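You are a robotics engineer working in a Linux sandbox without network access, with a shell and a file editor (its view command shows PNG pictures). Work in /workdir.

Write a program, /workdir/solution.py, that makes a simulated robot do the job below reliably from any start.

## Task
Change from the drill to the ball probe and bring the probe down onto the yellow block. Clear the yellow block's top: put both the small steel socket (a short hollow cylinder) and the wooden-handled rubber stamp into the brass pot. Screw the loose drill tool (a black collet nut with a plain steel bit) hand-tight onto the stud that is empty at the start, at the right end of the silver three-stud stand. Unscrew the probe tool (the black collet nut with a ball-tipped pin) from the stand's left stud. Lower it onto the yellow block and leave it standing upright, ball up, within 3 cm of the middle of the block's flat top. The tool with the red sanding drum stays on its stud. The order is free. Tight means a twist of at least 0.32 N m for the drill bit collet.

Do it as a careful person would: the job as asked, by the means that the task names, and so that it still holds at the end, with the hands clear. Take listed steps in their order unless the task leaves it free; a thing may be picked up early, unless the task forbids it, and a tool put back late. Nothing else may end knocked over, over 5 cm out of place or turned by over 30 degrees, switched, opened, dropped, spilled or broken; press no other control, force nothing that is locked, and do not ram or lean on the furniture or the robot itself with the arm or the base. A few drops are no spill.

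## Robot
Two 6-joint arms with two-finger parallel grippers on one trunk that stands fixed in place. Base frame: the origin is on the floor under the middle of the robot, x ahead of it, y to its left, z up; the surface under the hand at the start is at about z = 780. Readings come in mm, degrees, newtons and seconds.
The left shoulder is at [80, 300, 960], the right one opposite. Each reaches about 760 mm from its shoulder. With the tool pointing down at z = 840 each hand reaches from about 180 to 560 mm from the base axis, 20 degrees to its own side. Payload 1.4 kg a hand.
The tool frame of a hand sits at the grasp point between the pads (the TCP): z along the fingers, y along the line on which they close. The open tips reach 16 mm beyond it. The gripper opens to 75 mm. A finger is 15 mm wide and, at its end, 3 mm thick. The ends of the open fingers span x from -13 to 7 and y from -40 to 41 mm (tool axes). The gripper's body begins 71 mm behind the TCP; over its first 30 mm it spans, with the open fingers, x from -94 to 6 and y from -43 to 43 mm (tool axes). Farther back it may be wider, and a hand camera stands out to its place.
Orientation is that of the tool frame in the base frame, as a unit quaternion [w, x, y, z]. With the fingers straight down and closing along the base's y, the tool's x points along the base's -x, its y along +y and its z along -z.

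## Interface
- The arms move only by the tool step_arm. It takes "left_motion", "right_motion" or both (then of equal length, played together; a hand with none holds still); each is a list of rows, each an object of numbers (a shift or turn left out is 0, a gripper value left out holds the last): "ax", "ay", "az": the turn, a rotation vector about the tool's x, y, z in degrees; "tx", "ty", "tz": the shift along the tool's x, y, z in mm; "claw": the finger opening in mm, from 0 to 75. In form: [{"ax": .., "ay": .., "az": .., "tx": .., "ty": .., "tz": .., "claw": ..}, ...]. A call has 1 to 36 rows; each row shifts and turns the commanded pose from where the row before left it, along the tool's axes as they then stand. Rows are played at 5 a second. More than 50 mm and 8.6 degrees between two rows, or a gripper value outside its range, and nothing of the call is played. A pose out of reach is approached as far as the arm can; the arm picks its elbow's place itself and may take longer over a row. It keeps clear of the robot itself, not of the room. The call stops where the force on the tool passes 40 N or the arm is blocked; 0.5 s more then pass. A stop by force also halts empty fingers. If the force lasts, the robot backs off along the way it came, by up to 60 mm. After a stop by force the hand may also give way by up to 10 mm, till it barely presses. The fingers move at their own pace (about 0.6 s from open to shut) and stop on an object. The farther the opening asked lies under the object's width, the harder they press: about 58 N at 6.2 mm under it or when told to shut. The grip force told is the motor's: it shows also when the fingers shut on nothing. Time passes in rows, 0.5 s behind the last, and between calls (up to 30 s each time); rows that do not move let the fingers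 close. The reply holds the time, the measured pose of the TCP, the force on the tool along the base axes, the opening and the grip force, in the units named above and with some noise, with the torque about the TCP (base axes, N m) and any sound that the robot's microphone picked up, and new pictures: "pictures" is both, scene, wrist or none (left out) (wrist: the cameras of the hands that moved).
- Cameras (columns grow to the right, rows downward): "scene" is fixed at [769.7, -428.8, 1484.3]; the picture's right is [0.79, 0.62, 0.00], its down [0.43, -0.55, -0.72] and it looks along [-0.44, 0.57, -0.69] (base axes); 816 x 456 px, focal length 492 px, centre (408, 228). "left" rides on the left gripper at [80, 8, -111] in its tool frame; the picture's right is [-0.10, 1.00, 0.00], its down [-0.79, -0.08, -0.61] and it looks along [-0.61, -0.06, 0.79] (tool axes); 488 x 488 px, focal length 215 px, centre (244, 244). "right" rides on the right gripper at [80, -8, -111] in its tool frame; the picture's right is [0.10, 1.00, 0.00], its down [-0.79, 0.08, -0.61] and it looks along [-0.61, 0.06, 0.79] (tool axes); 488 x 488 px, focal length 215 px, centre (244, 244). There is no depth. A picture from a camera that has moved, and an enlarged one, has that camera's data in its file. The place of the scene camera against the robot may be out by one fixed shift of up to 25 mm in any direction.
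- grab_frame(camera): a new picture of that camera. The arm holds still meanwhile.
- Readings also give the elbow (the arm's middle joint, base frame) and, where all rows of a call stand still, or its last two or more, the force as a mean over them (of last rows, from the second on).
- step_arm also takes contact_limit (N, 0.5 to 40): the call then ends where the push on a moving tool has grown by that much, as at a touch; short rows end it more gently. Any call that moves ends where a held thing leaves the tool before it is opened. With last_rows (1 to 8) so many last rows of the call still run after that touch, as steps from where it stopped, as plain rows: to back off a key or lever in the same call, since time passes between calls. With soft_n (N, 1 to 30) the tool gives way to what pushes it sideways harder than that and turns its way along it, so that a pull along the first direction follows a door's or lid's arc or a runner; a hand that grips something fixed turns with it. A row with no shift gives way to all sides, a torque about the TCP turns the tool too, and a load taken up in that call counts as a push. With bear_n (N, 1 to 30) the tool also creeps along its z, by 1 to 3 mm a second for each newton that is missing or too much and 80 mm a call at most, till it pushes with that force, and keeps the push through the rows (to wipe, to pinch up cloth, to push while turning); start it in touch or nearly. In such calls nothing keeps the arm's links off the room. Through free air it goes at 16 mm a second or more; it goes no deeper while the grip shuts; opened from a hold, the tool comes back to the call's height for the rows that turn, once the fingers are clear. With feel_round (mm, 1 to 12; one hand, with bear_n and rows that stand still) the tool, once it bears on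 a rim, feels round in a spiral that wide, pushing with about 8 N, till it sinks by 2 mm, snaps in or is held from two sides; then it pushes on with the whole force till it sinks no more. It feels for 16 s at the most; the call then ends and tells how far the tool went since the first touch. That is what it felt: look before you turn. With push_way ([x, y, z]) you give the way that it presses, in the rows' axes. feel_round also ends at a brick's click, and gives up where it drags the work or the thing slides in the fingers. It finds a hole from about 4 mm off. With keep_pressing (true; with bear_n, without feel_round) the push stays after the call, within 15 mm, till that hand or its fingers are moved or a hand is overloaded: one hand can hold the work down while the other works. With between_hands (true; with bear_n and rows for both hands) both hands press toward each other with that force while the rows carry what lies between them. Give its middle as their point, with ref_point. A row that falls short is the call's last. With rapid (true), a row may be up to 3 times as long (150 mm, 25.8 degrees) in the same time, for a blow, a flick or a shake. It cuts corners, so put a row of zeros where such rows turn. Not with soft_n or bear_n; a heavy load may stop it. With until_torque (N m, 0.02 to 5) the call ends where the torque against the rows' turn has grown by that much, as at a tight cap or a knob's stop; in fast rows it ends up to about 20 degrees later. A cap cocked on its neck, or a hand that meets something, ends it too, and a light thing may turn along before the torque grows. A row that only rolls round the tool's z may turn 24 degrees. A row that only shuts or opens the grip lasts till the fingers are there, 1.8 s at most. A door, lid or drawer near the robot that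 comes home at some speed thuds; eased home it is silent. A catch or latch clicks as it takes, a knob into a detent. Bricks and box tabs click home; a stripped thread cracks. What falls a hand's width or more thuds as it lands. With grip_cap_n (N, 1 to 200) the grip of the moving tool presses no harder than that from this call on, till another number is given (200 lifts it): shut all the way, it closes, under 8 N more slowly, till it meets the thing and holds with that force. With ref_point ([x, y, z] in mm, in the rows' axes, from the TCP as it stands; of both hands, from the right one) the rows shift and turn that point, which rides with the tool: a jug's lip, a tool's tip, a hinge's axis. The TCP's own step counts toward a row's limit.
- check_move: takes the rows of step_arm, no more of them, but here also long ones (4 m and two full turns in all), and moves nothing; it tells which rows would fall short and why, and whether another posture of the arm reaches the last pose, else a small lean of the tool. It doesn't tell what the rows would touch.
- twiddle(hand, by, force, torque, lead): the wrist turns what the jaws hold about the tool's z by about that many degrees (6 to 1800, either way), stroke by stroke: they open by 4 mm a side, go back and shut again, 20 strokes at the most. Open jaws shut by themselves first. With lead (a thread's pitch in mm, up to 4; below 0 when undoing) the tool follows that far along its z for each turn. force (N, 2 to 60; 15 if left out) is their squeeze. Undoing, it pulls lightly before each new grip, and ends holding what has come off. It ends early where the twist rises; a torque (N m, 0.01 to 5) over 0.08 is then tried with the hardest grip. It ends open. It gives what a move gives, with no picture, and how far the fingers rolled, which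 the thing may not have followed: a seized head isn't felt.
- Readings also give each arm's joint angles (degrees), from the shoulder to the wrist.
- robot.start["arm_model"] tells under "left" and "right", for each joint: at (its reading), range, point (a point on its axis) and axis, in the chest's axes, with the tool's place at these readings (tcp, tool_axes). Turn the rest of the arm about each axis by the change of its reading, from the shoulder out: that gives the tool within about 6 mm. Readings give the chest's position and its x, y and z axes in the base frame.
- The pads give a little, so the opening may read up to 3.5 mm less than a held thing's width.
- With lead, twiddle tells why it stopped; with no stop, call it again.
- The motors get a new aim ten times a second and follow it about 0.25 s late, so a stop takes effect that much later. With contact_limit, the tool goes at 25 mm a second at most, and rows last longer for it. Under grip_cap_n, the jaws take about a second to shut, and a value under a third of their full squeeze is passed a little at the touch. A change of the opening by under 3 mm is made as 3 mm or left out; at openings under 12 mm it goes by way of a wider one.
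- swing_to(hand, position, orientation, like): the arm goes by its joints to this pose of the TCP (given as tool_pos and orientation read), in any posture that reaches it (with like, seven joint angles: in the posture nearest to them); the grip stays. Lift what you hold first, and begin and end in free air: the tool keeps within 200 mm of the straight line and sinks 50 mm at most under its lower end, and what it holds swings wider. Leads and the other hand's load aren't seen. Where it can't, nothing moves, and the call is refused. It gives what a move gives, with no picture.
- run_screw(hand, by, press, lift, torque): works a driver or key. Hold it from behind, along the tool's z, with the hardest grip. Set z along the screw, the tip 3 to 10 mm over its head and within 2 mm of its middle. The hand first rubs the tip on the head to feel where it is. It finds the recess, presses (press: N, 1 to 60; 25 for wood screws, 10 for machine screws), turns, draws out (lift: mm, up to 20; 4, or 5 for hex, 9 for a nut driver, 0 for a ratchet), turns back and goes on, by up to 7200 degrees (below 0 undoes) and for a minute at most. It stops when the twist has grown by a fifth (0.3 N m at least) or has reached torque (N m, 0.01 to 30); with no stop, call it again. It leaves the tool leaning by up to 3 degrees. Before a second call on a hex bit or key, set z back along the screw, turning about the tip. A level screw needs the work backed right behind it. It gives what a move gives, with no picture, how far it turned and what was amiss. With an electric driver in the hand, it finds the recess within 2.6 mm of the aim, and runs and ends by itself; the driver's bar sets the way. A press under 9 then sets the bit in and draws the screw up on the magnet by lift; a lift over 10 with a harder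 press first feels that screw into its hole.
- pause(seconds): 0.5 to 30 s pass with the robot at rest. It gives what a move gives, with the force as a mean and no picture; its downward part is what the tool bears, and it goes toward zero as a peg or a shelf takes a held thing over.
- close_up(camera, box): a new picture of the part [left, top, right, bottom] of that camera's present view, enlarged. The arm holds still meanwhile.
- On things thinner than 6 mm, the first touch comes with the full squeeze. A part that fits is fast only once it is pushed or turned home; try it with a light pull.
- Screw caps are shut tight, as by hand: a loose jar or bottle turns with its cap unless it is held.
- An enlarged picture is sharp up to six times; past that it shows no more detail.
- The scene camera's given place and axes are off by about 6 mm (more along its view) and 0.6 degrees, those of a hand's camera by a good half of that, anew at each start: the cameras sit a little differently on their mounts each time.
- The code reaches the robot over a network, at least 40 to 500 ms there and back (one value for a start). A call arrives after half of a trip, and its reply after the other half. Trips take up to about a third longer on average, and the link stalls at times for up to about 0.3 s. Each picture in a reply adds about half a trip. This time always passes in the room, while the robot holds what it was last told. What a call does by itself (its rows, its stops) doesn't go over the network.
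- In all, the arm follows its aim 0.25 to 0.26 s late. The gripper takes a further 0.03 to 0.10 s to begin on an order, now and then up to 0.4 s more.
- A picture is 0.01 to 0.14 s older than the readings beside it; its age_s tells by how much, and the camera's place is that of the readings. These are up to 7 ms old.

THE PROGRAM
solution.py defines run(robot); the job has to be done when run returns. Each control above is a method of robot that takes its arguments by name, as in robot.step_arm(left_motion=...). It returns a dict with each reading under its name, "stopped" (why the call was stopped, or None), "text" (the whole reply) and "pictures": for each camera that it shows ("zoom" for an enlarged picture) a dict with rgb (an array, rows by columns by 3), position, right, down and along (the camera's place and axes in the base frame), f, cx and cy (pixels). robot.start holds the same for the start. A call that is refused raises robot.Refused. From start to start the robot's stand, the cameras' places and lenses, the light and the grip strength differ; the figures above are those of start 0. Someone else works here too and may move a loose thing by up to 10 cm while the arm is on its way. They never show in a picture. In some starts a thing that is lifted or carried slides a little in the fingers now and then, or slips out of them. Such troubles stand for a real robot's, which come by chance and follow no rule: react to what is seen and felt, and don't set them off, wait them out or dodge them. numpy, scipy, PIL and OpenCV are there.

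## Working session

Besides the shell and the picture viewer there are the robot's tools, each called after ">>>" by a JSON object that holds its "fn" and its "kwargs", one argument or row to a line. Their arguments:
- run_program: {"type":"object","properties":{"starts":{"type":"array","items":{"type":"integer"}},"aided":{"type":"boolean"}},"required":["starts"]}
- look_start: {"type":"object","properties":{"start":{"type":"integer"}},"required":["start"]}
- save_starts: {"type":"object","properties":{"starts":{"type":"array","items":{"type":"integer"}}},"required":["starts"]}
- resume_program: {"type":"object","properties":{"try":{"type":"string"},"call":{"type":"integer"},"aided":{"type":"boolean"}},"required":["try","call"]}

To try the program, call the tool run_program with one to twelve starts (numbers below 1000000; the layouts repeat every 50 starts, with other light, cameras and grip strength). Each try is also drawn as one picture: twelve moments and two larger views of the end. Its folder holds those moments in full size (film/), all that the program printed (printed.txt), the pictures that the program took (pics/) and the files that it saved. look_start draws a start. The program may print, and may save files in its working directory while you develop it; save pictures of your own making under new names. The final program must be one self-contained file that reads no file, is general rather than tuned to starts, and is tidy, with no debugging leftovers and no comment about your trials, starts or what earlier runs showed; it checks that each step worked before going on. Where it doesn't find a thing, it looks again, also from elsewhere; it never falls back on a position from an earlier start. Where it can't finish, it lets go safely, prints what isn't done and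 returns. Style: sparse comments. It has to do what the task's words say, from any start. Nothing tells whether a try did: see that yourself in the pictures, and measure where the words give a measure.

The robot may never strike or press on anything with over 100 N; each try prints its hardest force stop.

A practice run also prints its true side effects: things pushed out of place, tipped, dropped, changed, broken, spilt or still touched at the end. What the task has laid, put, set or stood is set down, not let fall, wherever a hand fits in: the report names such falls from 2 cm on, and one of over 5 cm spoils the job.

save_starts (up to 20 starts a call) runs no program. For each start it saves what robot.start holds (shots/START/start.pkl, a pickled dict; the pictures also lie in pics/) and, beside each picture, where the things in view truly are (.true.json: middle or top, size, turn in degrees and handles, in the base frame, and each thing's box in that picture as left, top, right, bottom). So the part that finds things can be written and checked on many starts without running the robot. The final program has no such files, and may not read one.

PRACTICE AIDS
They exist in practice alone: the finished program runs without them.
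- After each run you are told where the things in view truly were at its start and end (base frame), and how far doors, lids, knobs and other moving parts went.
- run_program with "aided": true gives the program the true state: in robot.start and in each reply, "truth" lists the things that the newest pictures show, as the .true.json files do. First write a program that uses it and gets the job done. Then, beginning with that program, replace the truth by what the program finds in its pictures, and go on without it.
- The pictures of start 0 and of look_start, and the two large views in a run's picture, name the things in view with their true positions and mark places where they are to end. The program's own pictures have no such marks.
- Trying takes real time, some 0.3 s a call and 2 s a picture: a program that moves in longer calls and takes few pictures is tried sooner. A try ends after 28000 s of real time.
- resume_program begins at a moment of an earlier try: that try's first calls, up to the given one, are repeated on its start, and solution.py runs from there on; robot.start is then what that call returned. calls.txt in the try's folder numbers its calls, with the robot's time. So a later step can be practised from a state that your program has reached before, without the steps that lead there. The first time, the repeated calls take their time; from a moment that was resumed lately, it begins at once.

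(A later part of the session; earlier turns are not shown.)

```bash
cd /workdir; cat src/b_vision.py
```

```text
# ---------------------------------------------------------------- vision

# Ranges of brightness, hue and saturation.
ANY = (-999, 999)
BRICK, BRASS, WOOD = (ANY, (8, 38), (0.36, 9)), (ANY, (58, 100), (0.4, 9)), (ANY, (35, 66), (0.25, 9))
YELLOW, BLACK, STEEL = (ANY, (45, 110), (0.2, 9)), ((-9, 0.1), ANY, (-1, 0.15)), (ANY, ANY, (-1, 0.27))


class View:
    """A picture with its camera pose (x right, y down, z along) and what blocks its sight."""

    def __init__(self, picture, pose=None, grey=np.zeros(3), blockers=()):
        self.pose = pose or Pose(picture["position"], square([picture[k] for k in ("right", "down", "along")]))
        self.f, self.c = picture["f"], np.array([picture["cx"], picture["cy"]]) - 0.5
        self.log = cv2.GaussianBlur(np.log(picture["rgb"].astype(np.float32) + 20), (0, 0), 0.8)
        self.extent = np.array(self.log.shape[1::-1])
        self.grey, self.blockers = grey, list(blockers)

    def project(self, P):
        local = self.pose.inv @ P
        return self.c + self.f * local[..., :2] / np.maximum(local[..., 2:], 1)

    def rays(self, uv):
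        return np.concatenate([(uv - self.c) / self.f, np.ones_like(uv[..., :1])], -1) @ self.pose.R.T

    def cast(self, uv, plane):
        rays = self.rays(uv)
        return self.pose.p + rays * ((plane.p - self.pose.p) @ plane.axis / (rays @ plane.axis))[..., None]

    def scale(self, point):
        return self.f / max((point - self.pose.p) @ self.pose.axis, 40)

    def shows(self, P, others=()):
        uv = self.project(P)
        seen = ((uv > 2) & (uv < self.extent - 3)).all(-1)
        for thing in [*self.blockers, *others]:
            seen[seen] = ~thing.hides(P[seen], self.pose.p)
        return seen

    def sample(self, uv):
        uv = uv.astype(np.float32)
        return cv2.remap(self.log, uv[..., 0], uv[..., 1], cv2.INTER_LINEAR, borderMode=cv2.BORDER_REPLICATE)

    def normals(self, P, T):
        uv = self.project(P)
        t = unit(self.project(P + 0.1 * T) - uv)
        return uv, np.c_[-t[:, 1], t[:, 0]]

    def tones(self):
        """Brightness against the picture's median, hue (0 red, 90 yellow) and saturation."""
        r, g, b = np.moveaxis(cv2.blur(self.log, (3, 3)) - self.grey, -1, 0)
        return g - np.median(g), np.degrees(np.arctan2(g - b, r - g)), np.hypot(r - g, g - b)

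    def mask(self, colour):
        inside = [(tone > low) & (tone < high) for tone, (low, high) in zip(self.tones(), colour)]
        return np.all(inside, axis=0)

    def edge_maps(self, pixels):
        """Edge strength in eight directions, spread over that many pixels."""
        smooth = cv2.GaussianBlur(self.log, (0, 0), max(0.5, pixels / 5))
        gx, gy = (cv2.Sobel(smooth, -1, *d) * max(1, pixels / 5) / 8 for d in ((1, 0), (0, 1)))
        across = [np.minimum(norm(gx * np.cos(a) + gy * np.sin(a)) / 0.08, 1) for a in np.arange(8) * np.pi / 8]
        spread = np.ones((2 * int(pixels / 2) + 1,) * 2)
        return np.array([cv2.dilate((across[k] - 0.8 * across[k - 4]).astype(np.float32), spread) for k in range(8)])

    def nearest_edges(self, uv, normal, reach):
        """Offset and weight of the best edge along each normal."""
        steps = np.arange(-reach - 1, reach + 1.01, 0.5)
        line = uv[:, None] + normal[:, None] * steps[:, None]
        sideways = normal[:, None, ::-1] * (1.5, -1.5)
        profile = sum(self.sample(line + k * sideways) for k in (-1, 0, 1)) / 3
        slope, steps = norm(profile[:, 2:] - profile[:, :-2]), steps[2:-2]
        before, here, after = slope[:, :-2], slope[:, 1:-1], slope[:, 2:]
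        merit = np.minimum(here, 0.2) * ((here >= before) & (here > after)) * np.exp(-1.5 * (steps / reach) ** 2)
        best = np.arange(len(uv)), merit.argmax(1)
        a, b, c = before[best], here[best], after[best]
        offset = steps[best[1]] + 0.25 * (a - c) / np.minimum(a - 2 * b + c, -1e-6)
        found = merit[best] > 0.015
        return np.where(found, offset, 0), np.minimum(b / 0.1, 1) * found


def align(outline, pose, views, sd, reaches, prior=None):
    """Fits a pose so that outline(pose, view) lies on edges; gives it, the share that does and its information."""
    prior, stiffness = prior or pose, np.diag(1 / np.square(sd))
    for reach in reaches:
        matches = []
        for view in views:
            P, T = outline(pose, view)
            if len(P) > 5:
                scale = view.scale(P.mean(0))
                uv, normal = view.normals(P, T)
                pixels = np.clip(reach * scale, 2, 30)
                offset, weight = view.nearest_edges(uv, normal, pixels)
                matches.append((view, pose.inv @ P, uv + normal * offset[:, None], normal, weight, pixels, scale))
        if not matches:
            return pose, 0.0, stiffness
        for _ in range(3):
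            info, pull, hits = np.zeros((6, 6)), stiffness @ pose.twist_to(prior), []
            for view, local, target, normal, weight, pixels, scale in matches:
                P = pose @ local
                uv = view.project(P)
                miss = ((target - uv) * normal).sum(1)
                rate = np.stack([((view.project(P + 0.01 * e) - uv) * normal).sum(1) / 0.01 for e in np.eye(3)], 1)
                J = np.c_[rate, np.radians(np.cross(P - pose.p, rate))]
                w = weight / (1 + (miss / (0.4 * pixels)) ** 2) ** 2 / (0.6 * pixels) ** 2
                info, pull = info + J.T @ (J * w[:, None]), pull + J.T @ (w * miss)
                hits.append((abs(miss) < max(1.0, 0.35 * scale)) & (weight > 0.2))
            pose = pose.moved(np.linalg.solve(info + stiffness, pull))
    return pose, np.concatenate(hits).mean(), info


def fit(thing, pose, views, sd, others=(), reaches=(4, 3, 2, 1.2, 0.8), prior=None):
    def outline(pose, view):
        step = max(1.0, 2 / view.scale(pose @ thing.centre), thing.size / 60)
        P, T = thing.outline(pose, view.pose.p, step)
        seen = view.shows(P, others)
        return P[seen], T[seen]

    return align(outline, pose, views, sd, reaches, prior)


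def edge_scores(view, maps, P, T, shifts):
    """Mean edge strength under the outline for each shift of it."""
    normal = view.normals(P, T)[1]
    way = np.round(np.arctan2(normal[:, 1], normal[:, 0]) * 8 / np.pi).astype(int) % 8
    return lookup(maps, view.project(P + shifts[:, None]), way).mean(1)


def lookup(image, uv, *layer):
    u, v = np.moveaxis(uv.round().astype(int), -1, 0)
    h, w = image.shape[-2:]
    return image[(*layer, v.clip(0, h - 1), u.clip(0, w - 1))] * ((u >= 0) & (u < w) & (v >= 0) & (v < h))


def colour_scores(thing, view, mask, pose, shifts=np.zeros((1, 3))):
    return lookup(mask, view.project(pose @ thing.spots + shifts[:, None])).mean(1)


def scan(thing, view, places, attitudes, step, count):
    """The best few poses among all places and attitudes, by edges and colour."""
    places = places[view.shows(places + attitudes[0] @ thing.centre)]
    mask, maps, scored = view.mask(thing.colour), {}, []
    cells = np.unique((places // 50).astype(int), axis=0, return_inverse=True)[1].ravel()
    for cell, R in itertools.product(np.unique(cells), attitudes):
        here = places[cells == cell]
        middle = Pose(here.mean(0), R)
        colour = colour_scores(thing, view, mask, middle, here - middle.p)
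        here, colour = here[colour > 0.45], colour[colour > 0.45]
        if len(here):
            pixels = 2 * int(np.clip(step * view.scale(middle.p) / 2 + 0.5, 1, 8)) + 1
            if pixels not in maps:
                maps[pixels] = view.edge_maps(pixels)
            P, T = thing.outline(middle, view.pose.p, max(2.0, thing.size / 20))
            score = edge_scores(view, maps[pixels], P, T, here - middle.p) * (0.5 + colour / 2)
            scored += [(score[i], Pose(here[i], R)) for i in np.argsort(-score)[:3]]
    best = []
    for _, pose in sorted(scored, key=lambda item: -item[0]):
        gaps = [other.twist_to(pose) for other in best]
        if len(best) < count and all(norm(gap[:3]) > 2 * step or norm(gap[3:]) > 20 for gap in gaps):
            best.append(pose)
    return best


def detect(thing, view, places, attitudes, step, sd, others=(), count=4, reaches=(4, 3, 2, 1.2, 0.8), shown=0.4):
    """Pose, share of the outline found and information of the best match."""
    best, mask = (None, 0.0, None), view.mask(thing.colour)
    for guess in scan(thing, view, places, attitudes, step, count):
        pose, share, info = fit(thing, guess, [view], sd, others, reaches)
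        share *= min(1, view.shows(thing.outline(pose, view.pose.p, thing.size / 15)[0], others).mean() / shown)
        spots = view.shows(pose @ thing.spots, others)
        if spots.mean() > 0.4 and lookup(mask, view.project(pose @ thing.spots[spots])).mean() > 0.45 and share > best[1]:
            best = pose, share, info
    return best


def finger_outline(opening):
    lines = [(FINGER_EDGE + opening / 2 * Y) * (1, side, 1) for side in (1, -1)]
    return joined(along(a, b, 1.0) for line in lines for a, b in zip(line, line[1:]))


def find_fingers(view, opening):
    """Shift of the fingers from where a view in the tool frame should show them, and the share of their edges found."""
    P, T = finger_outline(opening)
    depths = np.arange(-16, 17, 2.0)[:, None] * view.pose.axis
    shifts = ((grid((0, 0), 12, 1.0) @ view.pose.R[:, :2].T)[:, None] + depths).reshape(-1, 3)
    scores = edge_scores(view, view.edge_maps(3), P[::3], T[::3], shifts)
    pose, share, _ = align(lambda pose, view: (pose @ P, T), Pose(shifts[scores.argmax()]), [view],
                           [5] * 3 + [0.01] * 3, (1.5, 1, 0.7, 0.7))
    return pose.p, share


def ring_pixels(view, others):
    """Pixels of long dark grey lines on bright yellow."""
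    light, _, saturation = view.tones()
    yellow = view.mask(YELLOW)
    level = np.percentile(light[yellow], 75) if yellow.any() else 0
    yellow &= light > level - 0.45
    disc = cv2.getStructuringElement(cv2.MORPH_ELLIPSE, (27, 27))
    dark = (cv2.morphologyEx(yellow.astype(np.uint8), cv2.MORPH_CLOSE, disc) > 0) & (light < level - 0.55) & (saturation < 0.26)
    _, labels, stats, _ = cv2.connectedComponentsWithStats(dark.astype(np.uint8))
    uv = np.argwhere(dark & (norm(stats[:, 2:4]) > 60)[labels])[:, ::-1].astype(float)
    return uv[view.shows(view.cast(uv, Pose((TABLE + 55) * Z)), others)]
```

```bash
cd /workdir; cat src/c_arm.py
```

```text
# ---------------------------------------------------------------- arm

NO_ERROR = np.zeros(9)
SLACK = np.array([0.17, 0.5, 0.2, 0.22, 0.2, 0.2])


class Arm:
    """One arm. Poses are true poses: the readings with the calibrated joint and base errors taken out."""

    def __init__(self, cell, side):
        self.cell, self.side = cell, side
        self.sign = 1 if side == "left" else -1
        model, chest = cell.reading["arm_model"][side], cell.reading["chest position"]
        self.real = norm(np.array(model["axis"])) > 0.5
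        self.zero, self.limits, self.axes, points = (np.array(model[k])[self.real] for k in ("at", "range", "axis", "point"))
        self.points, self.axes = points + chest, unit(self.axes)
        self.cross = [np.cross(np.eye(3), axis) for axis in self.axes]
        self.tool = Pose(np.add(model["tcp"], chest), square(model["tool_axes"]))
        self.error, self.lead = NO_ERROR, np.zeros(6)
        self.wide = View(cell.reading["pictures"][side])
        self.mount = self.pose.inv @ self.wide.pose
        self.lens = self.mount.p
        palm = np.median(self.wide.log[-50:-10, 220:268], axis=(0, 1))
        self.grey = palm - palm[1] - (0.03, 0, -0.05)
        self.held, self.grip, self.fixes, self.bodies = None, None, [], {}

    def reads(self, key):
        return np.array(self.cell.reading[f"{self.side}_{key}"], float)

    @property
    def joints(self):
        q = self.reads("joint angles")[self.real]
        tool, J = self.forward(q, NO_ERROR)
        return q + J[:3].T @ np.linalg.solve(J[:3] @ J[:3].T + 4 * np.eye(3), self.reads("tool_pos") - tool.p)

    @property
    def opening(self):
        return float(self.reads("grip_width"))

    @property
    def pose(self):
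        return self.forward(self.joints)[0]

    @property
    def heading(self):
        return wrap(bearing(self.pose.R @ Y) - 90)

    def forward(self, q, error=None):
        error = self.error if error is None else error
        link, axes, points = Pose(error[6:]), [], []
        for axis, K, point, a in zip(self.axes, self.cross, self.points, np.radians(q + error[:6] - self.zero)):
            axes.append(link.R @ axis)
            points.append(link @ point)
            R = np.eye(3) + np.sin(a) * K + (1 - np.cos(a)) * K @ K
            link = link @ Pose(point - R @ point, R)
        tool = link @ self.tool
        return tool, np.vstack([np.radians(np.cross(axes, tool.p - points)).T, np.transpose(axes)])

    def solve(self, pose, spare=22.0, q=None):
        """Joint angles for a pose with the elbow bent that much beyond straight, or None."""
        low, high = self.limits[:, 0] + 2, self.limits[:, 1] - 2
        low[2] = STRAIGHT_ELBOW + spare
        weight = np.array([1, 1, 1, 4, 4, 4])
        if q is None:
            q = np.r_[-self.sign * self.heading_to(pose.p), self.zero[1:]]
        for _ in range(16):
            tool, J = self.forward(q)
            miss, J = tool.twist_to(pose) * weight, J * weight[:, None]
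            if norm(miss) < 0.03:
                return q
            step = np.linalg.solve(J.T @ J + 0.002 * np.eye(6), J.T @ miss)
            q = np.clip(q + step * min(1, 30 / abs(step).max()), low, high)
        return None

    def heading_to(self, point):
        return bearing(point - self.points[0])

    def body(self, opening):
        key = round(opening / 2)
        if key not in self.bodies:
            self.bodies[key] = np.vstack([shape.skin(9 if shape in PALM + BOOM else 4) + at
                                          for shape, at in hand_parts(2 * key) + [(shape, 0) for shape in BOOM]])
        return self.bodies[key]

    def gap(self, P, ignore=()):
        return min(40, P[:, 2].min() - TABLE, *(thing.distance(P) for thing in self.cell.things() if thing not in ignore))

    def clearance(self, pose, opening):
        load = [self.grip @ self.held.skin] if self.held else []
        return self.gap(pose @ np.vstack([self.body(opening), *load]))

    def room(self, pose, opening, ignore=()):
        """Clearance of the hand at its work, where the fingers may come nearer to things than the rest."""
        P = self.body(opening)
        fingers = P[:, 2] > -55
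        return min(self.gap(pose @ P[fingers], ignore) + 12, self.gap(pose @ P[~fingers], ignore))

    def choose(self, candidates, opening, ignore=(), rise=25.0):
        """The best of (cost, pose, ...) that is in reach and free, also that much higher; or None."""
        best = None
        for cost, pose, *rest in sorted(candidates, key=lambda item: item[0]):
            if best and cost > best[0]:
                break
            if all(self.solve(pose + up * Z, 19) is not None for up in (0, rise)):
                room = self.room(pose, opening, ignore)
                cost += 2 * max(0, 18 - room)
                if room > 10 and (not best or cost < best[0]):
                    best = cost, pose, *rest
        return best

    def play(self, rows, **options):
        reply = self.cell.call("step_arm", **{f"{self.side}_motion": rows}, **options)
        return reply["stopped"]

    def follow(self, path, claw=None, lead=True, **options):
        """Runs through joint angles, leading each joint by the slack of its friction; gives the reason if stopped."""
        rows, q = [], self.joints
        last = self.forward(q + self.lead, NO_ERROR)[0]
        for target in path:
            self.lead = np.where(lead & (abs(target - q) > 0.03), SLACK * np.sign(target - q), self.lead)
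            q, pose = target, self.forward(target + self.lead, NO_ERROR)[0]
            step, last = last.inv @ pose, pose
            n = int(max(norm(step.p) / 48, norm(turn_of(step.R)) / 8.4)) + 1
            part = turn(turn_of(step.R) / n)
            for k in range(n):
                values = np.r_[step.p / n @ np.linalg.matrix_power(part, k), turn_of(part)]
                rows.append(dict(zip(("tx", "ty", "tz", "ax", "ay", "az"), values.tolist())))
        if claw is not None:
            rows[0]["claw"] = float(np.clip(claw, 0, 75))
        for first in range(0, len(rows), 36):
            if stopped := self.play(rows[first:first + 36], **options):
                return stopped
        return None

    def through(self, poses, **options):
        path = [self.joints]
        for pose in poses:
            path.append(self.solve(pose, 3, path[-1]))
            if path[-1] is None:
                raise Trouble(f"the {self.side} arm does not reach {pose.p.round()}")
        return self.follow(path[1:], **options)

    def line(self, goal, step=15.0, **options):
        start = self.pose
        twist = start.twist_to(goal)
        n = int(max(norm(twist[:3]) / step, norm(twist[3:]) / 6)) + 1
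        return self.through([start.moved(twist * (k + 1) / n) for k in range(n)], **options)

    def settle(self, goal, within=1.0, tries=5):
        """Small moves till the hand is that near, twice that in height."""
        for _ in range(tries):
            if norm(self.pose.twist_to(goal) * (1, 1, 0.5, 1, 1, 0.5)) < within or self.line(goal):
                break

    def feel(self, way, most, first=4.0):
        """Moves up or down by that way, or till the hand lags by most behind its command; gives way made and lag."""
        start, sign, asked, made = self.pose.p[2], np.sign(way), 0.0, 0.0
        while asked - made < most and made < abs(way):
            step = 4.0 if asked else first
            stopped = self.line(self.pose + sign * step * Z, 5)
            asked, made = asked + step, sign * (self.pose.p[2] - start)
            if stopped:
                return made, 0.0
        return made, asked - made

    def ease(self, lag):
        """Takes a push away without lifting the hand."""
        if lag > 2:
            self.line(self.pose + (lag - 1) * Z, lead=False)

    def upright(self, place, heading):
        """Hand pose that stands the held thing on a place."""
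        back = self.grip.inv
        return place @ Pose(R=turn(Z * (heading + 90 - bearing(place.R @ back.R @ Y)))) @ back

    def claw(self, opening, **options):
        self.play([{"claw": float(np.clip(opening, 0, 75))}, {}], **options)

    def above(self, pose, rise):
        """The pose that much higher, drawn in as far as the reach asks."""
        inward = unit((self.points[0] - pose.p) * (1, 1, 0))
        for back in range(0, 200, 8):
            if self.solve(higher := pose + Z * max(0, rise) + inward * back, 18) is not None:
                return higher
        return pose

    def route(self, goal, opening):
        """The lowest path to the goal that keeps clear of everything, slower where things are near."""
        start, end = self.pose, self.solve(goal, 12)
        if end is None:
            return None
        room = [self.clearance(pose, opening) for pose in (start, goal)]
        best = (-4.0, None)
        for height in [0, *np.arange(min(start.p[2], goal.p[2]) + 25, 1060, 25)]:
            high = [self.solve(self.above(pose, height - pose.p[2]), 3) for pose in (start, goal) if height]
            stops = [self.joints, *high, end]
            if any(q is None for q in stops):
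                continue
            path, worst = [], 0.0
            for a, b in zip(stops, stops[1:]):
                t, pose, gap = 0.0, self.forward(a)[0], 10.0
                while t < 1 and worst > best[0] and abs(b - a).max() > 0.3:
                    speed = self.forward(a + t * (b - a))[1] @ (b - a)
                    t = min(1, t + 1 / max(norm(speed[:3]) / np.clip(gap, 10, 32), norm(speed[3:]) / 6))
                    path.append(a + t * (b - a))
                    pose = self.forward(path[-1])[0]
                    gap = self.clearance(pose, opening)
                    need = min(22, *(r + 0.3 * norm(pose.p - at.p) for r, at in zip(room, (start, goal))))
                    worst = min(worst, gap - need)
                path += path[-1:] * (b is not end)
            if worst > best[0]:
                best = worst, path or [end]
            if worst > -1:
                break
        return best[1]

    def travel(self, goal, claw=None):
        for _ in range(3):
            path = self.route(goal, max(self.opening, claw or 0))
            if path is None:
                break
            stopped = self.follow(path, claw)
            self.check_load()
            if not stopped and norm(self.pose.p - goal.p) < 20:
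                return
        raise Trouble(f"the {self.side} arm has no free way to {goal.p.round()}")

    def check_load(self):
        if self.held and self.opening < 10:
            lost, self.held = self.held, None
            lost.pose = self.pose @ self.grip
            raise Trouble(f"the {lost.name} slipped out of the fingers")

    def park(self):
        home = Pose((290, self.sign * 360, 980), aimed(self.sign * 15, 10))
        if norm(self.pose.p - home.p) > 40:
            self.travel(home)

    def look(self, point=None, reach=50.0):
        """A picture from the hand, enlarged to show that much around the point."""
        for _ in range(3):
            self.wide.pose = self.pose @ self.mount
            picture = self.cell.picture(self.side, self.wide, point, reach)
            if norm(self.forward(self.joints, NO_ERROR)[0] @ self.lens - picture["position"]) < 1:
                break
            self.cell.call("pause", seconds=0.5)
        pose = self.pose
        return View(picture, pose @ self.mount, self.grey, [Thing("hand", hand_parts(self.opening), pose=pose)])

    def look_in_hand(self, point, reach):
        view = self.look(self.pose @ point, reach)
        view.pose, view.blockers[0].pose = self.mount, Pose()
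        return view

    def calibrate_mount(self):
        shift, share = find_fingers(self.look_in_hand(np.array([-5, 0, -8]), 85), self.opening)
        if share > 0.8:
            self.mount = self.mount + -shift
        return share > 0.8

    def viewpoint(self, point, distance, zenith, aside=0.0):
        """A free pose from which the point shows above the fingers."""
        for more, farther in itertools.product(range(0, 50, 8), (0, 40, 90)):
            R = aimed(self.heading_to(point) + aside, zenith + more - 17)
            pose = Pose(point - R @ (self.mount.p + (distance + farther) * (turn(-17 * Y) @ Z)), R)
            if self.solve(pose) is not None and self.clearance(pose, 75) > 25:
                return pose
        raise Trouble(f"the {self.side} hand has no view of {np.round(point)}")
```

```bash
cd /workdir; cat src/d_cell.py
```

```text
# ---------------------------------------------------------------- the work place

def ring_spots(*circles):
    return np.vstack([Lathe.circle(r, z, 99)[0] for r, z in circles])


class Cell:
    """The robot and what is known of the things in front of it."""

    def __init__(self, robot):
        self.robot, self.reading = robot, dict(robot.start)
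        self.scene = View(self.reading["pictures"]["scene"])
        self.arms = self.left, self.right = Arm(self, "left"), Arm(self, "right")
        studs = [(STUD, k * STUD_PITCH * Y) for k in (-1, 0, 1)]
        self.stand = Thing("stand", [PLATE, *studs, (DRUM, NUT_SEAT * Z)], BRICK, ring_spots((4, NUT_SEAT + 60)))
        self.stud = Thing("stud", [(STUD, -NUT_SEAT * Z)], STEEL, ring_spots((8, -14)))
        self.probe = Thing("probe tool", [PROBE], BLACK, ring_spots((17, 6)))
        self.drill = Thing("drill tool", [DRILL], BLACK, ring_spots((13, 10)))
        self.pot = Thing("brass pot", [POT], BRASS, ring_spots((25, 20), (25, 60)))
        self.socket = Thing("socket", [SOCKET], STEEL, ring_spots((4, 28)))
        self.stamp = Thing("stamp", [STAMP_BASE, HANDLE], WOOD, [*ring_spots((8, 62)), *((0, y, 10) for y in range(-24, 25, 6))])
        for thing, width, height, pad in ((self.probe, 41.5, 13, (-1, 0, 10)), (self.drill, 41.5, 13, (-1, 0, 10)),
                                          (self.socket, 17.8, 25, (-1, 0, 10)), (self.stamp, 31.5, 61, (-4, 0, 5))):
            thing.width, thing.height, thing.pad = width, height, np.array(pad, float)
        self.block, self.top, self.rim = None, None, None

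    def call(self, control, **arguments):
        reply = getattr(self.robot, control)(**arguments)
        self.reading.update(reply)
        return reply

    def things(self):
        known = self.stand, self.probe, self.drill, self.pot, self.socket, self.stamp, self.block
        return [t for t in known if t and t.pose and all(arm.held is not t for arm in self.arms)]

    def others(self, thing):
        return [other for other in self.things() if other not in (thing, self.block)]

    def picture(self, camera, wide, point, reach):
        if point is not None:
            half = wide.extent / 2 * np.clip(2 * reach * wide.scale(point) / wide.extent[1], 1 / 6, 1)
            middle = np.clip(wide.project(point), half, wide.extent - half)
            corners = np.r_[middle - half, middle + half].round().astype(int).tolist()
            if half[1] < 0.46 * wide.extent[1]:
                return self.call("close_up", camera=camera, box=corners)["pictures"]["zoom"]
        return self.call("grab_frame", camera=camera)["pictures"][camera]

    def seat(self, k):
        return self.stand.pose @ Pose((0, k * STUD_PITCH, NUT_SEAT))

    def find_stand(self, view, near, reach, yaws):
        parts = [*self.stand.parts, (PROBE, STUD_PITCH * Y + NUT_SEAT * Z)]
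        full = Thing("stand", parts, self.stand.colour, self.stand.spots)
        places = np.array([(*xy, TABLE + dz) for xy in grid(near, reach, 5) for dz in (-14, 0, 14)])
        attitudes = [turn(Z * yaw) for yaw in yaws]
        pose, share, info = detect(full, view, places, attitudes, 6, [30] * 3 + [6] * 3, count=3, reaches=(10, 8, 6, 4, 3, 2, 1.5, 1.2))
        return (pose, info) if share > 0.6 else None

    def sight_stand(self, arm, goal, point):
        """Takes a picture and, if it shows the stand, recalibrates on it."""
        arm.travel(goal)
        view = arm.look(point, 190)
        if self.stand.pose:
            found = self.find_stand(view, self.stand.pose.p, 60, bearing(self.stand.pose.R[:, 0]) + np.arange(-9, 10, 3))
        else:
            found = self.find_stand(view, view.cast(view.c - (0, 100), Pose(TABLE * Z)), 350, range(-32, 33, 4))
        if not found:
            return False
        pose, info = found
        spread = np.linalg.inv(info / 10 + 1e-6 * np.eye(6)) + np.diag([1.5] * 3 + [0.25] * 3) ** 2
        arm.fixes.append((arm.joints, arm.pose.inv @ pose, np.linalg.cholesky(np.linalg.inv(spread)).T))
        self.calibrate(self.stand.pose or pose)
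        return True

    def calibrate(self, guess):
        """Solves for the stand's place and both arms' errors so that all sightings agree."""
        def stand(x):
            return Pose((*x[:2], TABLE), turn(Z * x[2]))

        def misses(x):
            rows = []
            for arm, error in zip(self.arms, x[3:].reshape(2, 9)):
                rows.append(error / (0.6, 0.8, 1, 2, 2, 3.5, 4, 4, 5))
                rows += [weight @ stand(x).twist_to(arm.forward(q, error)[0] @ seen) for q, seen, weight in arm.fixes]
            return np.concatenate(rows)

        x = least_squares(misses, np.r_[guess.p[:2], bearing(guess.R[:, 0]), self.left.error, self.right.error]).x
        self.left.error, self.right.error = x[3:].reshape(2, 9)
        self.stand.pose = stand(x)
        self.probe.pose = self.seat(1)

    def survey(self):
        """Calibrates each arm on the stand and gives views of the bench behind it."""
        views = []
        for arm in self.arms:
            mounted = arm.calibrate_mount()
            arm.line(arm.pose + 60 * Z + -40 * X, 30)
            for x, y in (500, 0), (450, 150), (450, -150), (620, 0):
                mounted = mounted or arm.calibrate_mount()
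                point = self.stand.pose.p + 30 * Z if self.stand.pose and not y else np.array([x, y, TABLE])
                if mounted and self.sight_stand(arm, arm.viewpoint(point, 360, 32), None):
                    break
            else:
                raise Trouble("the stand was not found")
            self.sight_stand(arm, arm.viewpoint(self.stand.pose.p + 30 * Z, 270, 42, -10 * arm.sign), self.stand.pose.p + 30 * Z)
            point = self.stand.pose @ (130, 0, 20)
            self.sight_stand(arm, arm.viewpoint(point, 350, 48), None)
            views.append((arm, arm.joints, arm.look(point + 40 * X, 230)))
            arm.park()
        for arm, q, view in views:
            view.blockers[0].pose = arm.forward(q)[0]
            view.pose = view.blockers[0].pose @ arm.mount
        return [view for *_, view in views]

    def find_block(self, views):
        """Finds the block's top as the plane on which its black ring agrees between the two views."""
        rings = [ring_pixels(view, self.things()) for view in views]
        if min(map(len, rings)) < 300:
            return False
        middle = np.mean([view.cast(ring, Pose((TABLE + 55) * Z)).mean(0) for view, ring in zip(views, rings)], axis=0)
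        trees = [cKDTree(ring) for ring in rings]

        def plane(x):
            return Pose((*middle[:2], x[0]), turn((*x[1:], 0)))

        def gaps(x):
            return np.concatenate([trees[1 - k].query(views[1 - k].project(views[k].cast(rings[k][::5], plane(x))))[0] for k in (0, 1)])

        guesses = itertools.product(TABLE + np.arange(20, 110, 4.0), (-4, 0, 4), (0,))
        best = minimize(lambda x: np.log1p(gaps(x) ** 2 / 4).mean(), min(guesses, key=lambda x: gaps(x).clip(max=8).mean()), method="Powell")
        top, agree = plane(best.x), gaps(best.x) < 2
        if agree.mean() < 0.6:
            return False
        ring = top.inv @ np.vstack([view.cast(ring[::5], top) for view, ring in zip(views, rings)])[agree]
        outline = cv2.convexHull(ring[:, :2].astype(np.float32))
        moments = cv2.moments(outline)
        centre = np.array([moments["m10"], moments["m01"], 0]) / moments["m00"]
        self.top, self.rim = top @ Pose(centre), outline[:, 0] - centre[:2].astype(np.float32)
        edge = cv2.approxPolyDP(self.rim, 2, True)[:, 0]
        corners = [self.top @ np.c_[edge + unit(edge) * wider, np.full(len(edge), z)] for wider, z in ((16, 0), (32, -15), (38, -70))]
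        self.block = Thing("yellow block", [Hull(np.vstack(corners))], pose=Pose())
        return True

    def inside_ring(self, point):
        return cv2.pointPolygonTest(self.rim, (self.top.inv @ point)[:2].tolist(), True)

    def support(self, point):
        """The surface under a point."""
        if self.inside_ring(point) < -20:
            return Pose((*point[:2], TABLE))
        return self.top @ Pose((self.top.inv @ point) * (1, 1, 0))

    def spot(self, thing, view, near, reach, firm=True):
        """Searches a view for the thing around a place; firm keeps it on the surface that it stands on."""
        step = float(np.clip(reach / 25, 1.5, thing.size / 7))
        best = None, 0.0
        for plane in [self.top] * (thing is not self.pot) + [Pose(TABLE * Z)]:
            places = plane @ np.pad(grid(plane.inv @ near, reach, step), ((0, 0), (0, 1)))
            over = np.array([self.inside_ring(place) for place in places])
            places = places[over > -15 if plane is self.top else over < -35]
            if len(places):
                attitudes = [plane.R @ turn(Z * yaw) for yaw in (range(0, 180, 12) if thing is self.stamp else [0])]
                sd = [15, 15, 0.3 if firm else 2.5, 1, 1, 15 if thing is self.stamp else 0.01]
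                reaches = [r * max(1, step / 3) for r in (4, 3, 2)] + [1.2, 0.8]
                others = self.others(thing) + [self.block] * (plane is not self.top)
                found = detect(thing, view, places, attitudes, step, sd, others, reaches=reaches, shown=0.7)
                best = max(best, found[:2], key=lambda item: item[1])
        return best
```

```bash
cd /workdir; cat src/e_job.py; cat dev/dbg.py; cat dev/build.sh; cat solution.py
```

```text
# ---------------------------------------------------------------- the job

SEEN = 0.55
ASIDES = range(-48, 49, 12)
THREAD, PITCH = 5.5, 1.5
TIGHT = 0.62


def holding(place, thing, heading, tilt):
    """Hand pose with the pads on a thing that stands at a place."""
    R = swing(Z, place.axis) @ aimed(heading, tilt)
    return Pose(place @ (thing.height * Z) - R @ thing.pad, R)


class Job(Cell):
    def __init__(self, robot):
        super().__init__(robot)
        self.threaded, self.unscrewed, self.potted = False, False, []

    def take_stock(self):
        views = self.survey()
        if not self.find_block(views):
            raise Trouble("the yellow block was not found")
        for thing, near, reach in ((self.stamp, self.top.p, 140), (self.socket, self.top.p, 140),
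                                   (self.pot, self.stand.pose.p, 400), (self.drill, self.stand.pose.p, 350)):
            pose, share = max((self.spot(thing, view, near, reach) for view in views), key=lambda item: item[1])
            thing.pose = pose if share > SEEN else None

    def sight(self, arm, thing, reach):
        """Looks at a thing from where the hand is and updates its pose."""
        view = arm.look(thing.pose @ thing.centre, thing.size + reach)
        pose, share = self.spot(thing, view, thing.pose.p, reach, firm=False)
        if share > SEEN:
            thing.pose = pose
        return share > SEEN

    def sight_on_stand(self, arm, thing, place):
        """Corrects the stand's place by a close look at a stud or at the tool on it."""
        view = arm.look(place @ thing.centre, thing.size + 18)
        if arm.held:
            arm.held.pose = arm.pose @ arm.grip
        places = place @ np.pad(grid((0, 0), 14, 1.5), ((0, 0), (0, 1)))
        pose, share, _ = detect(thing, view, places, [place.R], 2, [5, 5, 2] + [0.01] * 3, [arm.held] if arm.held else [])
        if share < SEEN:
            raise Trouble(f"the {thing.name} does not show on the stand")
        self.stand.pose = self.stand.pose + (pose.p - place.p)

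    def offset_on_stud(self, arm):
        """How far the held nut, resting on the right stud, is off its middle; both are measured in one picture."""
        view = arm.look(self.seat(-1).p, 32)
        self.drill.pose = fit(self.drill, arm.pose @ arm.grip, [view], [3, 3, 0.3, 1, 1, 0.01])[0]
        arm.grip = arm.pose.inv @ self.drill.pose
        guess = Pose((*self.seat(-1).p[:2], self.drill.pose.p[2] - THREAD), self.stand.pose.R)
        seat = fit(self.stud, guess, [view], [3, 3, 0.1] + [0.01] * 3, [self.drill])[0]
        self.stand.pose = self.stand.pose + (seat.p - self.seat(-1).p)
        return (self.drill.pose.p - seat.p) * (1, 1, 0)

    def check_grip(self, arm):
        """Measures how the held thing sits in the fingers."""
        arm.check_load()
        thing = arm.held
        view = arm.look_in_hand(arm.grip @ thing.centre, thing.size + 10)
        loose = 6 if thing is self.stamp else 1.5
        pose, share, _ = fit(thing, arm.grip, [view], [4, 1, 4, loose, 6, loose], reaches=(5, 4, 3, 2, 1.2, 0.8))
        if share > SEEN:
            arm.grip = pose
        return share > SEEN

    def grasp_for(self, arm, thing, place, least=0, most=60):
        """Cost, hand pose, heading and tilt of the steepest free grasp."""
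        heading = arm.heading_to(place.p)
        candidates = [(tilt + 0.15 * abs(aside), holding(place, thing, heading + aside, tilt), heading + aside, tilt)
                      for tilt in range(least, most + 1, 5) for aside in ASIDES]
        return arm.choose(candidates, thing.width + 18, [thing])

    def search(self, arm, thing):
        """Looks for a thing that is not where it was, with every camera if need be."""
        near = thing.pose.p if thing.pose else self.top.p if thing in (self.socket, self.stamp) else self.seat(-2).p
        other, thing.pose = self.left if arm is self.right else self.right, None

        def views():
            yield arm.look(near, 170), 140
            arm.line(arm.above(arm.pose, 960 - arm.pose.p[2]))
            for aside in 0, 30 * arm.sign:
                arm.travel(arm.viewpoint(near, 280, 38, aside))
                yield arm.look(near, 200), 200
            arm.park()
            other.travel(other.viewpoint(near, 330, 45))
            view = other.look(near, 260)
            other.park()
            yield view, 300
            yield View(self.picture("scene", self.scene, near, 250)), 400

        for view, reach in views():
            pose, share = self.spot(thing, view, near, reach)
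            if share > SEEN:
                thing.pose = pose
                return
        raise Trouble(f"the {thing.name} was not found")

    def pick(self, arm, thing, least=0, most=60):
        """Grips and lifts a thing, with the hand tilted within those bounds."""
        plan = self.grasp_for(arm, thing, thing.pose, least, most)
        if not plan:
            raise Trouble(f"the {thing.name} is out of reach")

        def grasp():
            return holding(thing.pose, thing, *plan[2:])

        def look(reach):
            before = thing.pose.p
            if not self.sight(arm, thing, reach):
                self.search(arm, thing)
            elif norm(thing.pose.p - before) < 20:
                return
            raise Moved(f"the {thing.name} was not where it had been")

        arm.travel(arm.above(grasp(), thing.skin[:, 2].max() - thing.height + 30), thing.width + 22)
        look(30)
        arm.line(grasp() + 16 * Z, 10)
        arm.settle(grasp() + 12 * Z, 2, 3)
        look(10)
        arm.line(grasp(), 5)
        arm.settle(grasp(), 1.5)
        arm.claw(0)
        if abs(arm.opening - thing.width) > 4:
            arm.claw(thing.width + 22)
            raise Trouble(f"the fingers missed the {thing.name}")
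        arm.held, arm.grip = thing, arm.pose.inv @ thing.pose
        arm.line(arm.pose + 18 * Z, 6)
        self.check_grip(arm)

    def release(self, arm, wider, rise):
        thing, arm.held = arm.held, None
        thing.pose = arm.pose @ arm.grip
        arm.claw(arm.opening + wider)
        arm.through([arm.pose + 8 * Z, *(arm.above(arm.pose, up) for up in np.arange(16, rise, 12))])

    def set_down(self, arm, place):
        """Stands the held thing on a place and sees that it stands there."""
        thing, natural = arm.held, arm.heading_to(place.p)

        def plan():
            candidates = []
            for aside, lean in itertools.product(ASIDES, (0, 5, 10)):
                pose = arm.upright(place, natural + aside)
                candidates.append((0.15 * abs(aside) + 4 * lean, pose.turned_about(place.p, -lean * pose.R @ Y) + lean / 4 * Z))
            if not (best := arm.choose(candidates, thing.width + 14)):
                raise Trouble(f"the {thing.name} cannot be set down at {place.p.round()}")
            return best[1]

        arm.travel(plan() + 24 * Z)
        self.check_grip(arm)
        goal = plan()
        arm.line(goal + 12 * Z, 6)
        arm.settle(goal + 8 * Z, 2.5, 3)
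        arm.ease(arm.feel(-20, 7)[1])
        arm.check_load()
        self.release(arm, 16, thing.skin[:, 2].max() - thing.height + 30)
        if not self.sight(arm, thing, 15):
            self.search(arm, thing)

    # ------------------------------------------------------------ threads

    def sweep(self, arm, thing, seat):
        """The rising headings of the longest free stroke around a seat."""
        natural = arm.heading_to(seat.p)
        runs = [[]]
        for heading in natural + np.arange(-104, 105, 8):
            if arm.choose([(0, arm.upright(seat, heading))], thing.width + 14, [thing], 32):
                runs[-1].append(heading)
            else:
                runs.append([])
        run = max(runs, key=len)
        if len(run) < 6:
            raise Trouble(f"there is no room to turn the {thing.name}")
        return sorted(sorted(run, key=lambda heading: abs(heading - natural))[:16])

    def stroke(self, arm, seat, headings, **options):
        """Turns the hand around a seat from where it is to the last heading."""
        sense = np.sign(headings[-1] - headings[0])
        ahead = [heading for heading in headings if sense * (heading - arm.heading) > 3]
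        return arm.through([arm.upright(seat, heading) for heading in ahead or headings[-1:]], **options)

    def regrip(self, arm, thing, seat, headings):
        arm.claw(thing.width + 16)
        self.stroke(arm, seat, headings[::-1])
        arm.settle(arm.upright(seat, headings[0]), 1.5, 3)
        arm.claw(0)
        if abs(arm.opening - thing.width) > 4:
            raise Trouble(f"the fingers missed the {thing.name} on its stud")

    def comes_off(self, arm, pressed=0.0):
        """Pulls lightly at the gripped nut and tells whether it comes along."""
        risen, lag = arm.feel(9, 16 + pressed, 11 + pressed)
        if risen < 9:
            arm.line(arm.pose + (pressed - lag - risen) * Z)
        return risen >= 9

    def start_thread(self, arm, headings):
        """Sets the nut on the right stud and turns it till it holds against a pull."""
        def over(height):
            return arm.upright(self.seat(-1) + height * Z, headings[0])

        arm.travel(over(32))
        arm.settle(over(24), 2.5, 3)
        self.check_grip(arm)
        self.sight_on_stand(arm, self.stud, self.seat(-1))
        for _ in range(8):
            arm.line(over(THREAD + 5), 5)
            arm.settle(over(THREAD + 3), 1.2, 4)
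            lag = arm.feel(-10, 6)[1]
            arm.check_load()
            for _ in range(3):
                offset = self.offset_on_stud(arm)
                if norm(offset) < 1.2 or norm(offset) > 5:
                    break
                arm.line(arm.pose + -offset)
            if norm(offset) < 2:
                self.stroke(arm, self.seat(-1) + THREAD * Z, headings[:11])
                if not self.comes_off(arm, lag):
                    return arm.ease(lag)
            else:
                arm.line(arm.pose + (lag + 6) * Z)
        raise Trouble("the nut did not catch the thread")

    def tighten(self, arm):
        """Turns on in small steps till the twist, the joints' friction included, is well over what is asked."""
        twists = [0.0]
        while len(twists) < 16 and min(twists[-2:]) < TIGHT:
            arm.through([arm.pose.turned_about(arm.pose @ arm.grip.p, -2.5 * Z)])
            twists.append(arm.reads("moment")[2])
        return min(twists[-2:]) >= TIGHT

    def mount_drill(self):
        arm, drill = self.right, self.drill
        if not self.threaded:
            if arm.held is not drill:
                if not drill.pose:
                    self.search(arm, drill)
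                self.pick(arm, drill, 20)
            self.start_thread(arm, self.sweep(arm, drill, self.seat(-1))[::-1])
            self.threaded, arm.held, drill.pose = True, None, self.seat(-1)
        headings, height = self.sweep(arm, drill, self.seat(-1))[::-1], THREAD
        for _ in range(36):
            stopped = self.stroke(arm, self.seat(-1) + height * Z, headings, until_torque=0.25)
            height = max(0, height - PITCH * (headings[0] - arm.heading) / 360)
            self.regrip(arm, drill, self.seat(-1) + height * Z, headings)
            if stopped and self.tighten(arm):
                arm.claw(drill.width + 18)
                arm.line(arm.above(arm.pose, 85))
                return
        raise Trouble("the drill tool did not come tight")

    def unscrew_probe(self, arm, tilt):
        probe = self.probe
        arm.grip = holding(Pose(), probe, 0, tilt).inv
        headings = self.sweep(arm, probe, self.seat(1))

        def over(height):
            return arm.upright(self.seat(1) + height * Z, headings[0])

        arm.travel(arm.above(over(0), 90), probe.width + 22)
        self.sight_on_stand(arm, probe, self.seat(1))
        arm.line(over(14), 10)
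        self.sight_on_stand(arm, probe, self.seat(1))
        arm.line(over(0), 5)
        arm.settle(over(0), 1.5)
        arm.claw(0)
        height, probe.pose = 0.0, self.seat(1)
        for _ in range(36):
            self.stroke(arm, self.seat(1) + height * Z, headings)
            height = min(THREAD, height + PITCH * (headings[-1] - headings[0]) / 360)
            if self.comes_off(arm):
                arm.held, self.unscrewed = probe, True
                return self.check_grip(arm)
            self.regrip(arm, probe, self.seat(1) + height * Z, headings)
        raise Trouble("the probe tool did not come off")

    def move_probe(self):
        arm, probe = self.left, self.probe
        if arm.held is not probe:
            if not (plan := self.grasp_for(arm, probe, self.top, 20)):
                raise Trouble("there is no room for the probe tool on the block")
            if not self.unscrewed:
                self.unscrew_probe(arm, plan[3])
            else:
                self.pick(arm, probe, plan[3])
        self.set_down(arm, self.top)
        if norm(probe.pose.p - self.top.p) > 15:
            raise Trouble("the probe tool stands off the block's middle")

    # ------------------------------------------------------------ the pot

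    def pass_over(self, thing, least, most):
        """The left hand moves a thing along the block to where the right hand gets at it."""
        places = [self.top @ Pose((*xy, 0)) for xy in grid((0, 0), 140, 12)]
        places = [place for place in places if self.inside_ring(place.p) > thing.skin[thing.skin[:, 2] < 5][:, :2].max() - 8
                  and self.left.gap(place.p + np.outer((10, 30), Z), [thing, self.block]) > min(thing.size, 30) + 5]
        for place in sorted(places, key=lambda place: norm(place.p - self.right.points[0]))[:30]:
            if self.grasp_for(self.right, thing, place, least, most):
                if self.left.held is thing:
                    return self.set_down(self.left, place)
                for tilt in range(20, 61, 5):
                    if all(self.grasp_for(self.left, thing, pose, tilt, tilt) for pose in (place, thing.pose)):
                        self.right.park()
                        self.pick(self.left, thing, tilt, tilt)
                        return self.set_down(self.left, place)
        raise Trouble(f"the {thing.name} cannot be passed to the right hand")

    def socket_release(self, arm):
        """The hand pose that has the socket lowest in the pot and near its far wall."""
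        load, natural = arm.grip @ self.socket.skin, arm.heading_to(self.pot.pose.p)
        body = np.vstack([load, arm.body(self.socket.width + 4)])
        for drop in range(0, 60, 3):
            candidates = []
            for tilt, aside, out in itertools.product(range(20, 66, 3), (-12, 0, 12), range(8, 25, 4)):
                R = aimed(natural + aside, tilt)
                spot = self.pot.pose @ (turn(Z * (natural + aside)) @ (out * X))
                pose = Pose(spot - (load @ R.T).mean(0) * (1, 1, 0) + (POT_FLOOR + drop - (load @ R.T)[:, 2].min()) * Z, R)
                gap = self.pot.distance(pose @ body[body[:, 2] > -65])
                if gap > 3.5:
                    candidates.append((-gap - 0.2 * out, pose))
            if best := arm.choose(candidates, self.socket.width + 4, [self.pot], 60):
                return best[1]
        raise Trouble("the pot is out of reach")

    def stamp_release(self, arm):
        """The hand pose that stands the stamp in the pot, clear of the socket as far as that goes."""
        natural, candidates = arm.heading_to(self.pot.pose.p), []
        for aside, lean, shift in itertools.product(range(-36, 37, 6), (0, 4, 8), (-4, 0, 4)):
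            pose = arm.upright(self.pot.pose + POT_FLOOR * Z, natural + aside)
            pose = pose.turned_about(self.pot.pose.p, -lean * pose.R @ Y)
            pose = pose + shift * (pose @ arm.grip).R @ X
            overlap = max(0, 1 - self.socket.distance(pose @ arm.grip @ self.stamp.skin)) if self.socket in self.potted else 0
            candidates.append((0.1 * abs(aside) + 2 * lean + 0.3 * abs(shift) + 2 * overlap, pose))
        if not (best := arm.choose(candidates, self.stamp.width + 10, [self.socket], 95)):
            raise Trouble("the pot is out of reach")
        return best[1]

    def put_in_pot(self, thing):
        arm, pot = self.right, self.pot
        if not pot.pose:
            self.search(arm, pot)
        if arm.held is not thing:
            if not thing.pose:
                self.search(arm, thing)
            natural = arm.heading_to(pot.pose.p)
            least = next((tilt for tilt in range(20, 60, 5) if arm.solve(holding(pot.pose + 100 * Z, thing, natural, tilt), 19) is not None), 60)
            least, most = (least, 60) if thing is self.stamp else (least - 10, 55)
            if self.left.held is thing or not self.grasp_for(arm, thing, thing.pose, least, most):
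                self.pass_over(thing, least, most)
            self.left.park()
            self.pick(arm, thing, least, most)
        release = self.stamp_release if thing is self.stamp else self.socket_release

        def over_rim(pose, gap):
            return arm.above(pose, pot.pose.p[2] + POT.top + gap - (pose @ arm.grip @ thing.skin)[:, 2].min())

        arm.travel(over_rim(release(arm), 30))
        before = pot.pose.p
        if not self.sight(arm, pot, 25):
            self.search(arm, pot)
        if norm(pot.pose.p - before) > 20:
            raise Moved("the pot was not where it had been")
        self.check_grip(arm)
        goal = release(arm)
        arm.line(over_rim(goal, 8), 8)
        arm.settle(over_rim(goal, 4), 1.5)
        self.sight(arm, pot, 8)
        goal = release(arm)
        arm.settle(over_rim(goal, 2), 1.2)
        if thing is self.stamp:
            arm.line(goal + 38 * Z, 6)
            arm.ease(arm.feel(-48, 8)[1])
        else:
            arm.line(goal + 6 * Z, 6)
            arm.settle(goal, 1.5, 3)
        arm.check_load()
        self.release(arm, 10 if thing is self.stamp else 5, 110)
        self.potted.append(thing)
        arm.look(pot.pose @ pot.centre, 70)


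def run(robot):
    job = Job(robot)
    job.take_stock()
    steps = {"screw the drill tool onto the right stud": job.mount_drill,
             "put the socket into the pot": lambda: job.put_in_pot(job.socket),
             "put the stamp into the pot": lambda: job.put_in_pot(job.stamp),
             "stand the probe tool on the block": job.move_probe}
    for name, step in steps.items():
        for _ in range(4):
            try:
                step()
                break
            except Trouble as trouble:
                print(name, trouble)
        for arm in job.arms:
            if not arm.held and (arm is job.left or "stamp" in name):
                arm.park()
"Development wrapper: logs calls, keeps pictures and fits."
import sys, pickle, time, traceback, numpy as np, cv2
import core
from core import *
np.set_printoptions(precision=1,suppress=True,linewidth=220)
LOG=open('log.txt','w',buffering=1)
def log(*a): print(*a,file=LOG)
class Spy:
    def __init__(s,robot):
        s.r=robot; s.start=robot.start; s.Refused=robot.Refused; s.n=0; s.truth={t['name']:t for t in robot.start.get('truth',[])}; s.calls=[]
    def __getattr__(s,name):
        def f(**k):
            r=getattr(s.r,name)(**k); s.n+=1
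            for t in r.get('truth',[]): s.truth[t['name']]=t
            h='left' if 'left_motion' in k or k.get('hand')=='left' or k.get('camera')=='left' else 'right'
            rows=k.get(h+'_motion',[]); o={a:b for a,b in k.items() if not a.endswith('motion')}
            ex=[l for l in r['text'].split('\n') if not l.startswith(('left_','right_','time_s','chest','left joints','right joints','(truth','truth'))]
            if name in('close_up','grab_frame'): log(f'#{s.n} {name} {o}')
            else: log(f"#{s.n} t={r.get('time_s')} {name} {h[0]} n={len(rows)} {[round(x['claw'],1) for x in rows if 'claw' in x] or ''} {o or ''} p={r.get(h+'_tool_pos')} F={r.get(h+'_contact_force')} M={r.get(h+'_moment')} w={r.get(h+'_grip_width')} g={r.get(h+'_grasp_force')}",*([f"STOP {r['stopped']}"] if r['stopped'] else []),*[e[:400] for e in ex])
            s.calls.append((name,k,r))
            return r
        return f
N=[0]
def overlay(view,P,tag):
    im=np.clip(np.exp(view.log)-20,0,255); im=(255*(im/255)**.75).astype(np.uint8)
    for u,v in view.project(P).round().astype(int):
        if 0<=v<im.shape[0] and 0<=u<im.shape[1]: im[v,u]=(0,255,0)
    N[0]+=1; cv2.imwrite(f'fit{N[0]:03d}_{tag}.jpg',im[...,::-1],[1,93])
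def show(thing,pose,view,tag=''):
    overlay(view,thing.outline(pose,view.pose.p,.8)[0] if pose else np.zeros((0,3)),thing.name.split()[0]+tag)
_detect=core.detect
def detect(thing,view,*a,**k):
    t=time.process_time(); r=_detect(thing,view,*a,**k); show(thing,r[0],view)
    log(f'   detect[{N[0]}] {thing.name}',*( [r[0].p,turn_of(r[0].R)] if r[0] else []),'share %.2f'%r[1],'%.1fs'%(time.process_time()-t)); return r
core.detect=detect
_ff=core.find_fingers
def find_fingers(view,w):
    r=_ff(view,w); log('   fingers',r[0],'%.2f'%r[1]); return r
core.find_fingers=find_fingers
def wrap_run(body):
    def run(robot):
        s=Spy(robot)
        try: body(s)
        except BaseException: log(traceback.format_exc()); print(traceback.format_exc()[-400:])
        finally:
            for n,k,r in s.calls: r.pop('text',None)
            pickle.dump((dict(robot.start),s.calls),open('calls.pkl','wb'))
    return run
_fit=core.fit
def fit(thing,pose,views,*a,**k):
    r=_fit(thing,pose,views,*a,**k)
    if sys._getframe(1).f_code.co_name not in ('detect',):
        show(thing,r[0],views[0],'fit'); log(f'   fit[{N[0]}] {thing.name}',r[0].p,turn_of(r[0].R),'moved',pose.twist_to(r[0]),'share %.2f'%r[1])
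    return r
core.fit=fit
def tr(robot,name):
    t=robot.truth[name]; return {k:t[k] for k in t if k in('centre','yaw','tilt','foot_top_z')}
def save(c,name):
    r,c.robot=c.robot,None; rd=c.reading; c.reading={k:v for k,v in rd.items() if k!='pictures'}
    pickle.dump(c,open(f'{name}.pkl','wb')); c.robot,c.reading=r,rd; log('SAVED',name,'after call',getattr(r,'n',None))
def load(path,robot):
    c=pickle.load(open(path,'rb')); c.robot=robot; c.reading.update(robot.start); return c
def trace(cls,name):
    f=getattr(cls,name)
    def g(self,*a,**k):
        log(f'X> {name}',*[x.name for x in a if isinstance(x,Thing)],*[x for x in a if isinstance(x,(int,float))]); t=time.process_time()
        try: r=f(self,*a,**k)
        except Trouble as e: log(f'X! {name}: {e}'); raise
        if name in ('comes_off','tighten','offset_on_stud','check_grip','feel'): log('X<',name,np.array(r,float) if r is not None else None)
        if name.endswith('_release'):
            arm=a[0]; log('X<',name,r.p-self.pot.pose.p,'tilt %.0f'%angle(r.axis,-Z),'low %.0f'%((r@arm.grip@arm.held.skin)[:,2].min()-784),'%.1fs'%(time.process_time()-t))
        return r
    setattr(cls,name,g)
for n in 'mount_drill put_in_pot move_probe pick set_down search pass_over start_thread unscrew_probe comes_off tighten offset_on_stud socket_release stamp_release release'.split():
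    if hasattr(core.Job,n): trace(core.Job,n)
trace(core.Arm,'feel')
#!/bin/bash
cat /workdir/src/[a-z]_*.py > /workdir/dev/core.py
import sys; sys.path.insert(0,'/workdir/dev')
from dbg import *
import core
run=wrap_run(core.run)
```

```bash
cd /workdir; dev/build.sh; cp dev/sol_dev.py solution.py
```

```text
(no output)
```

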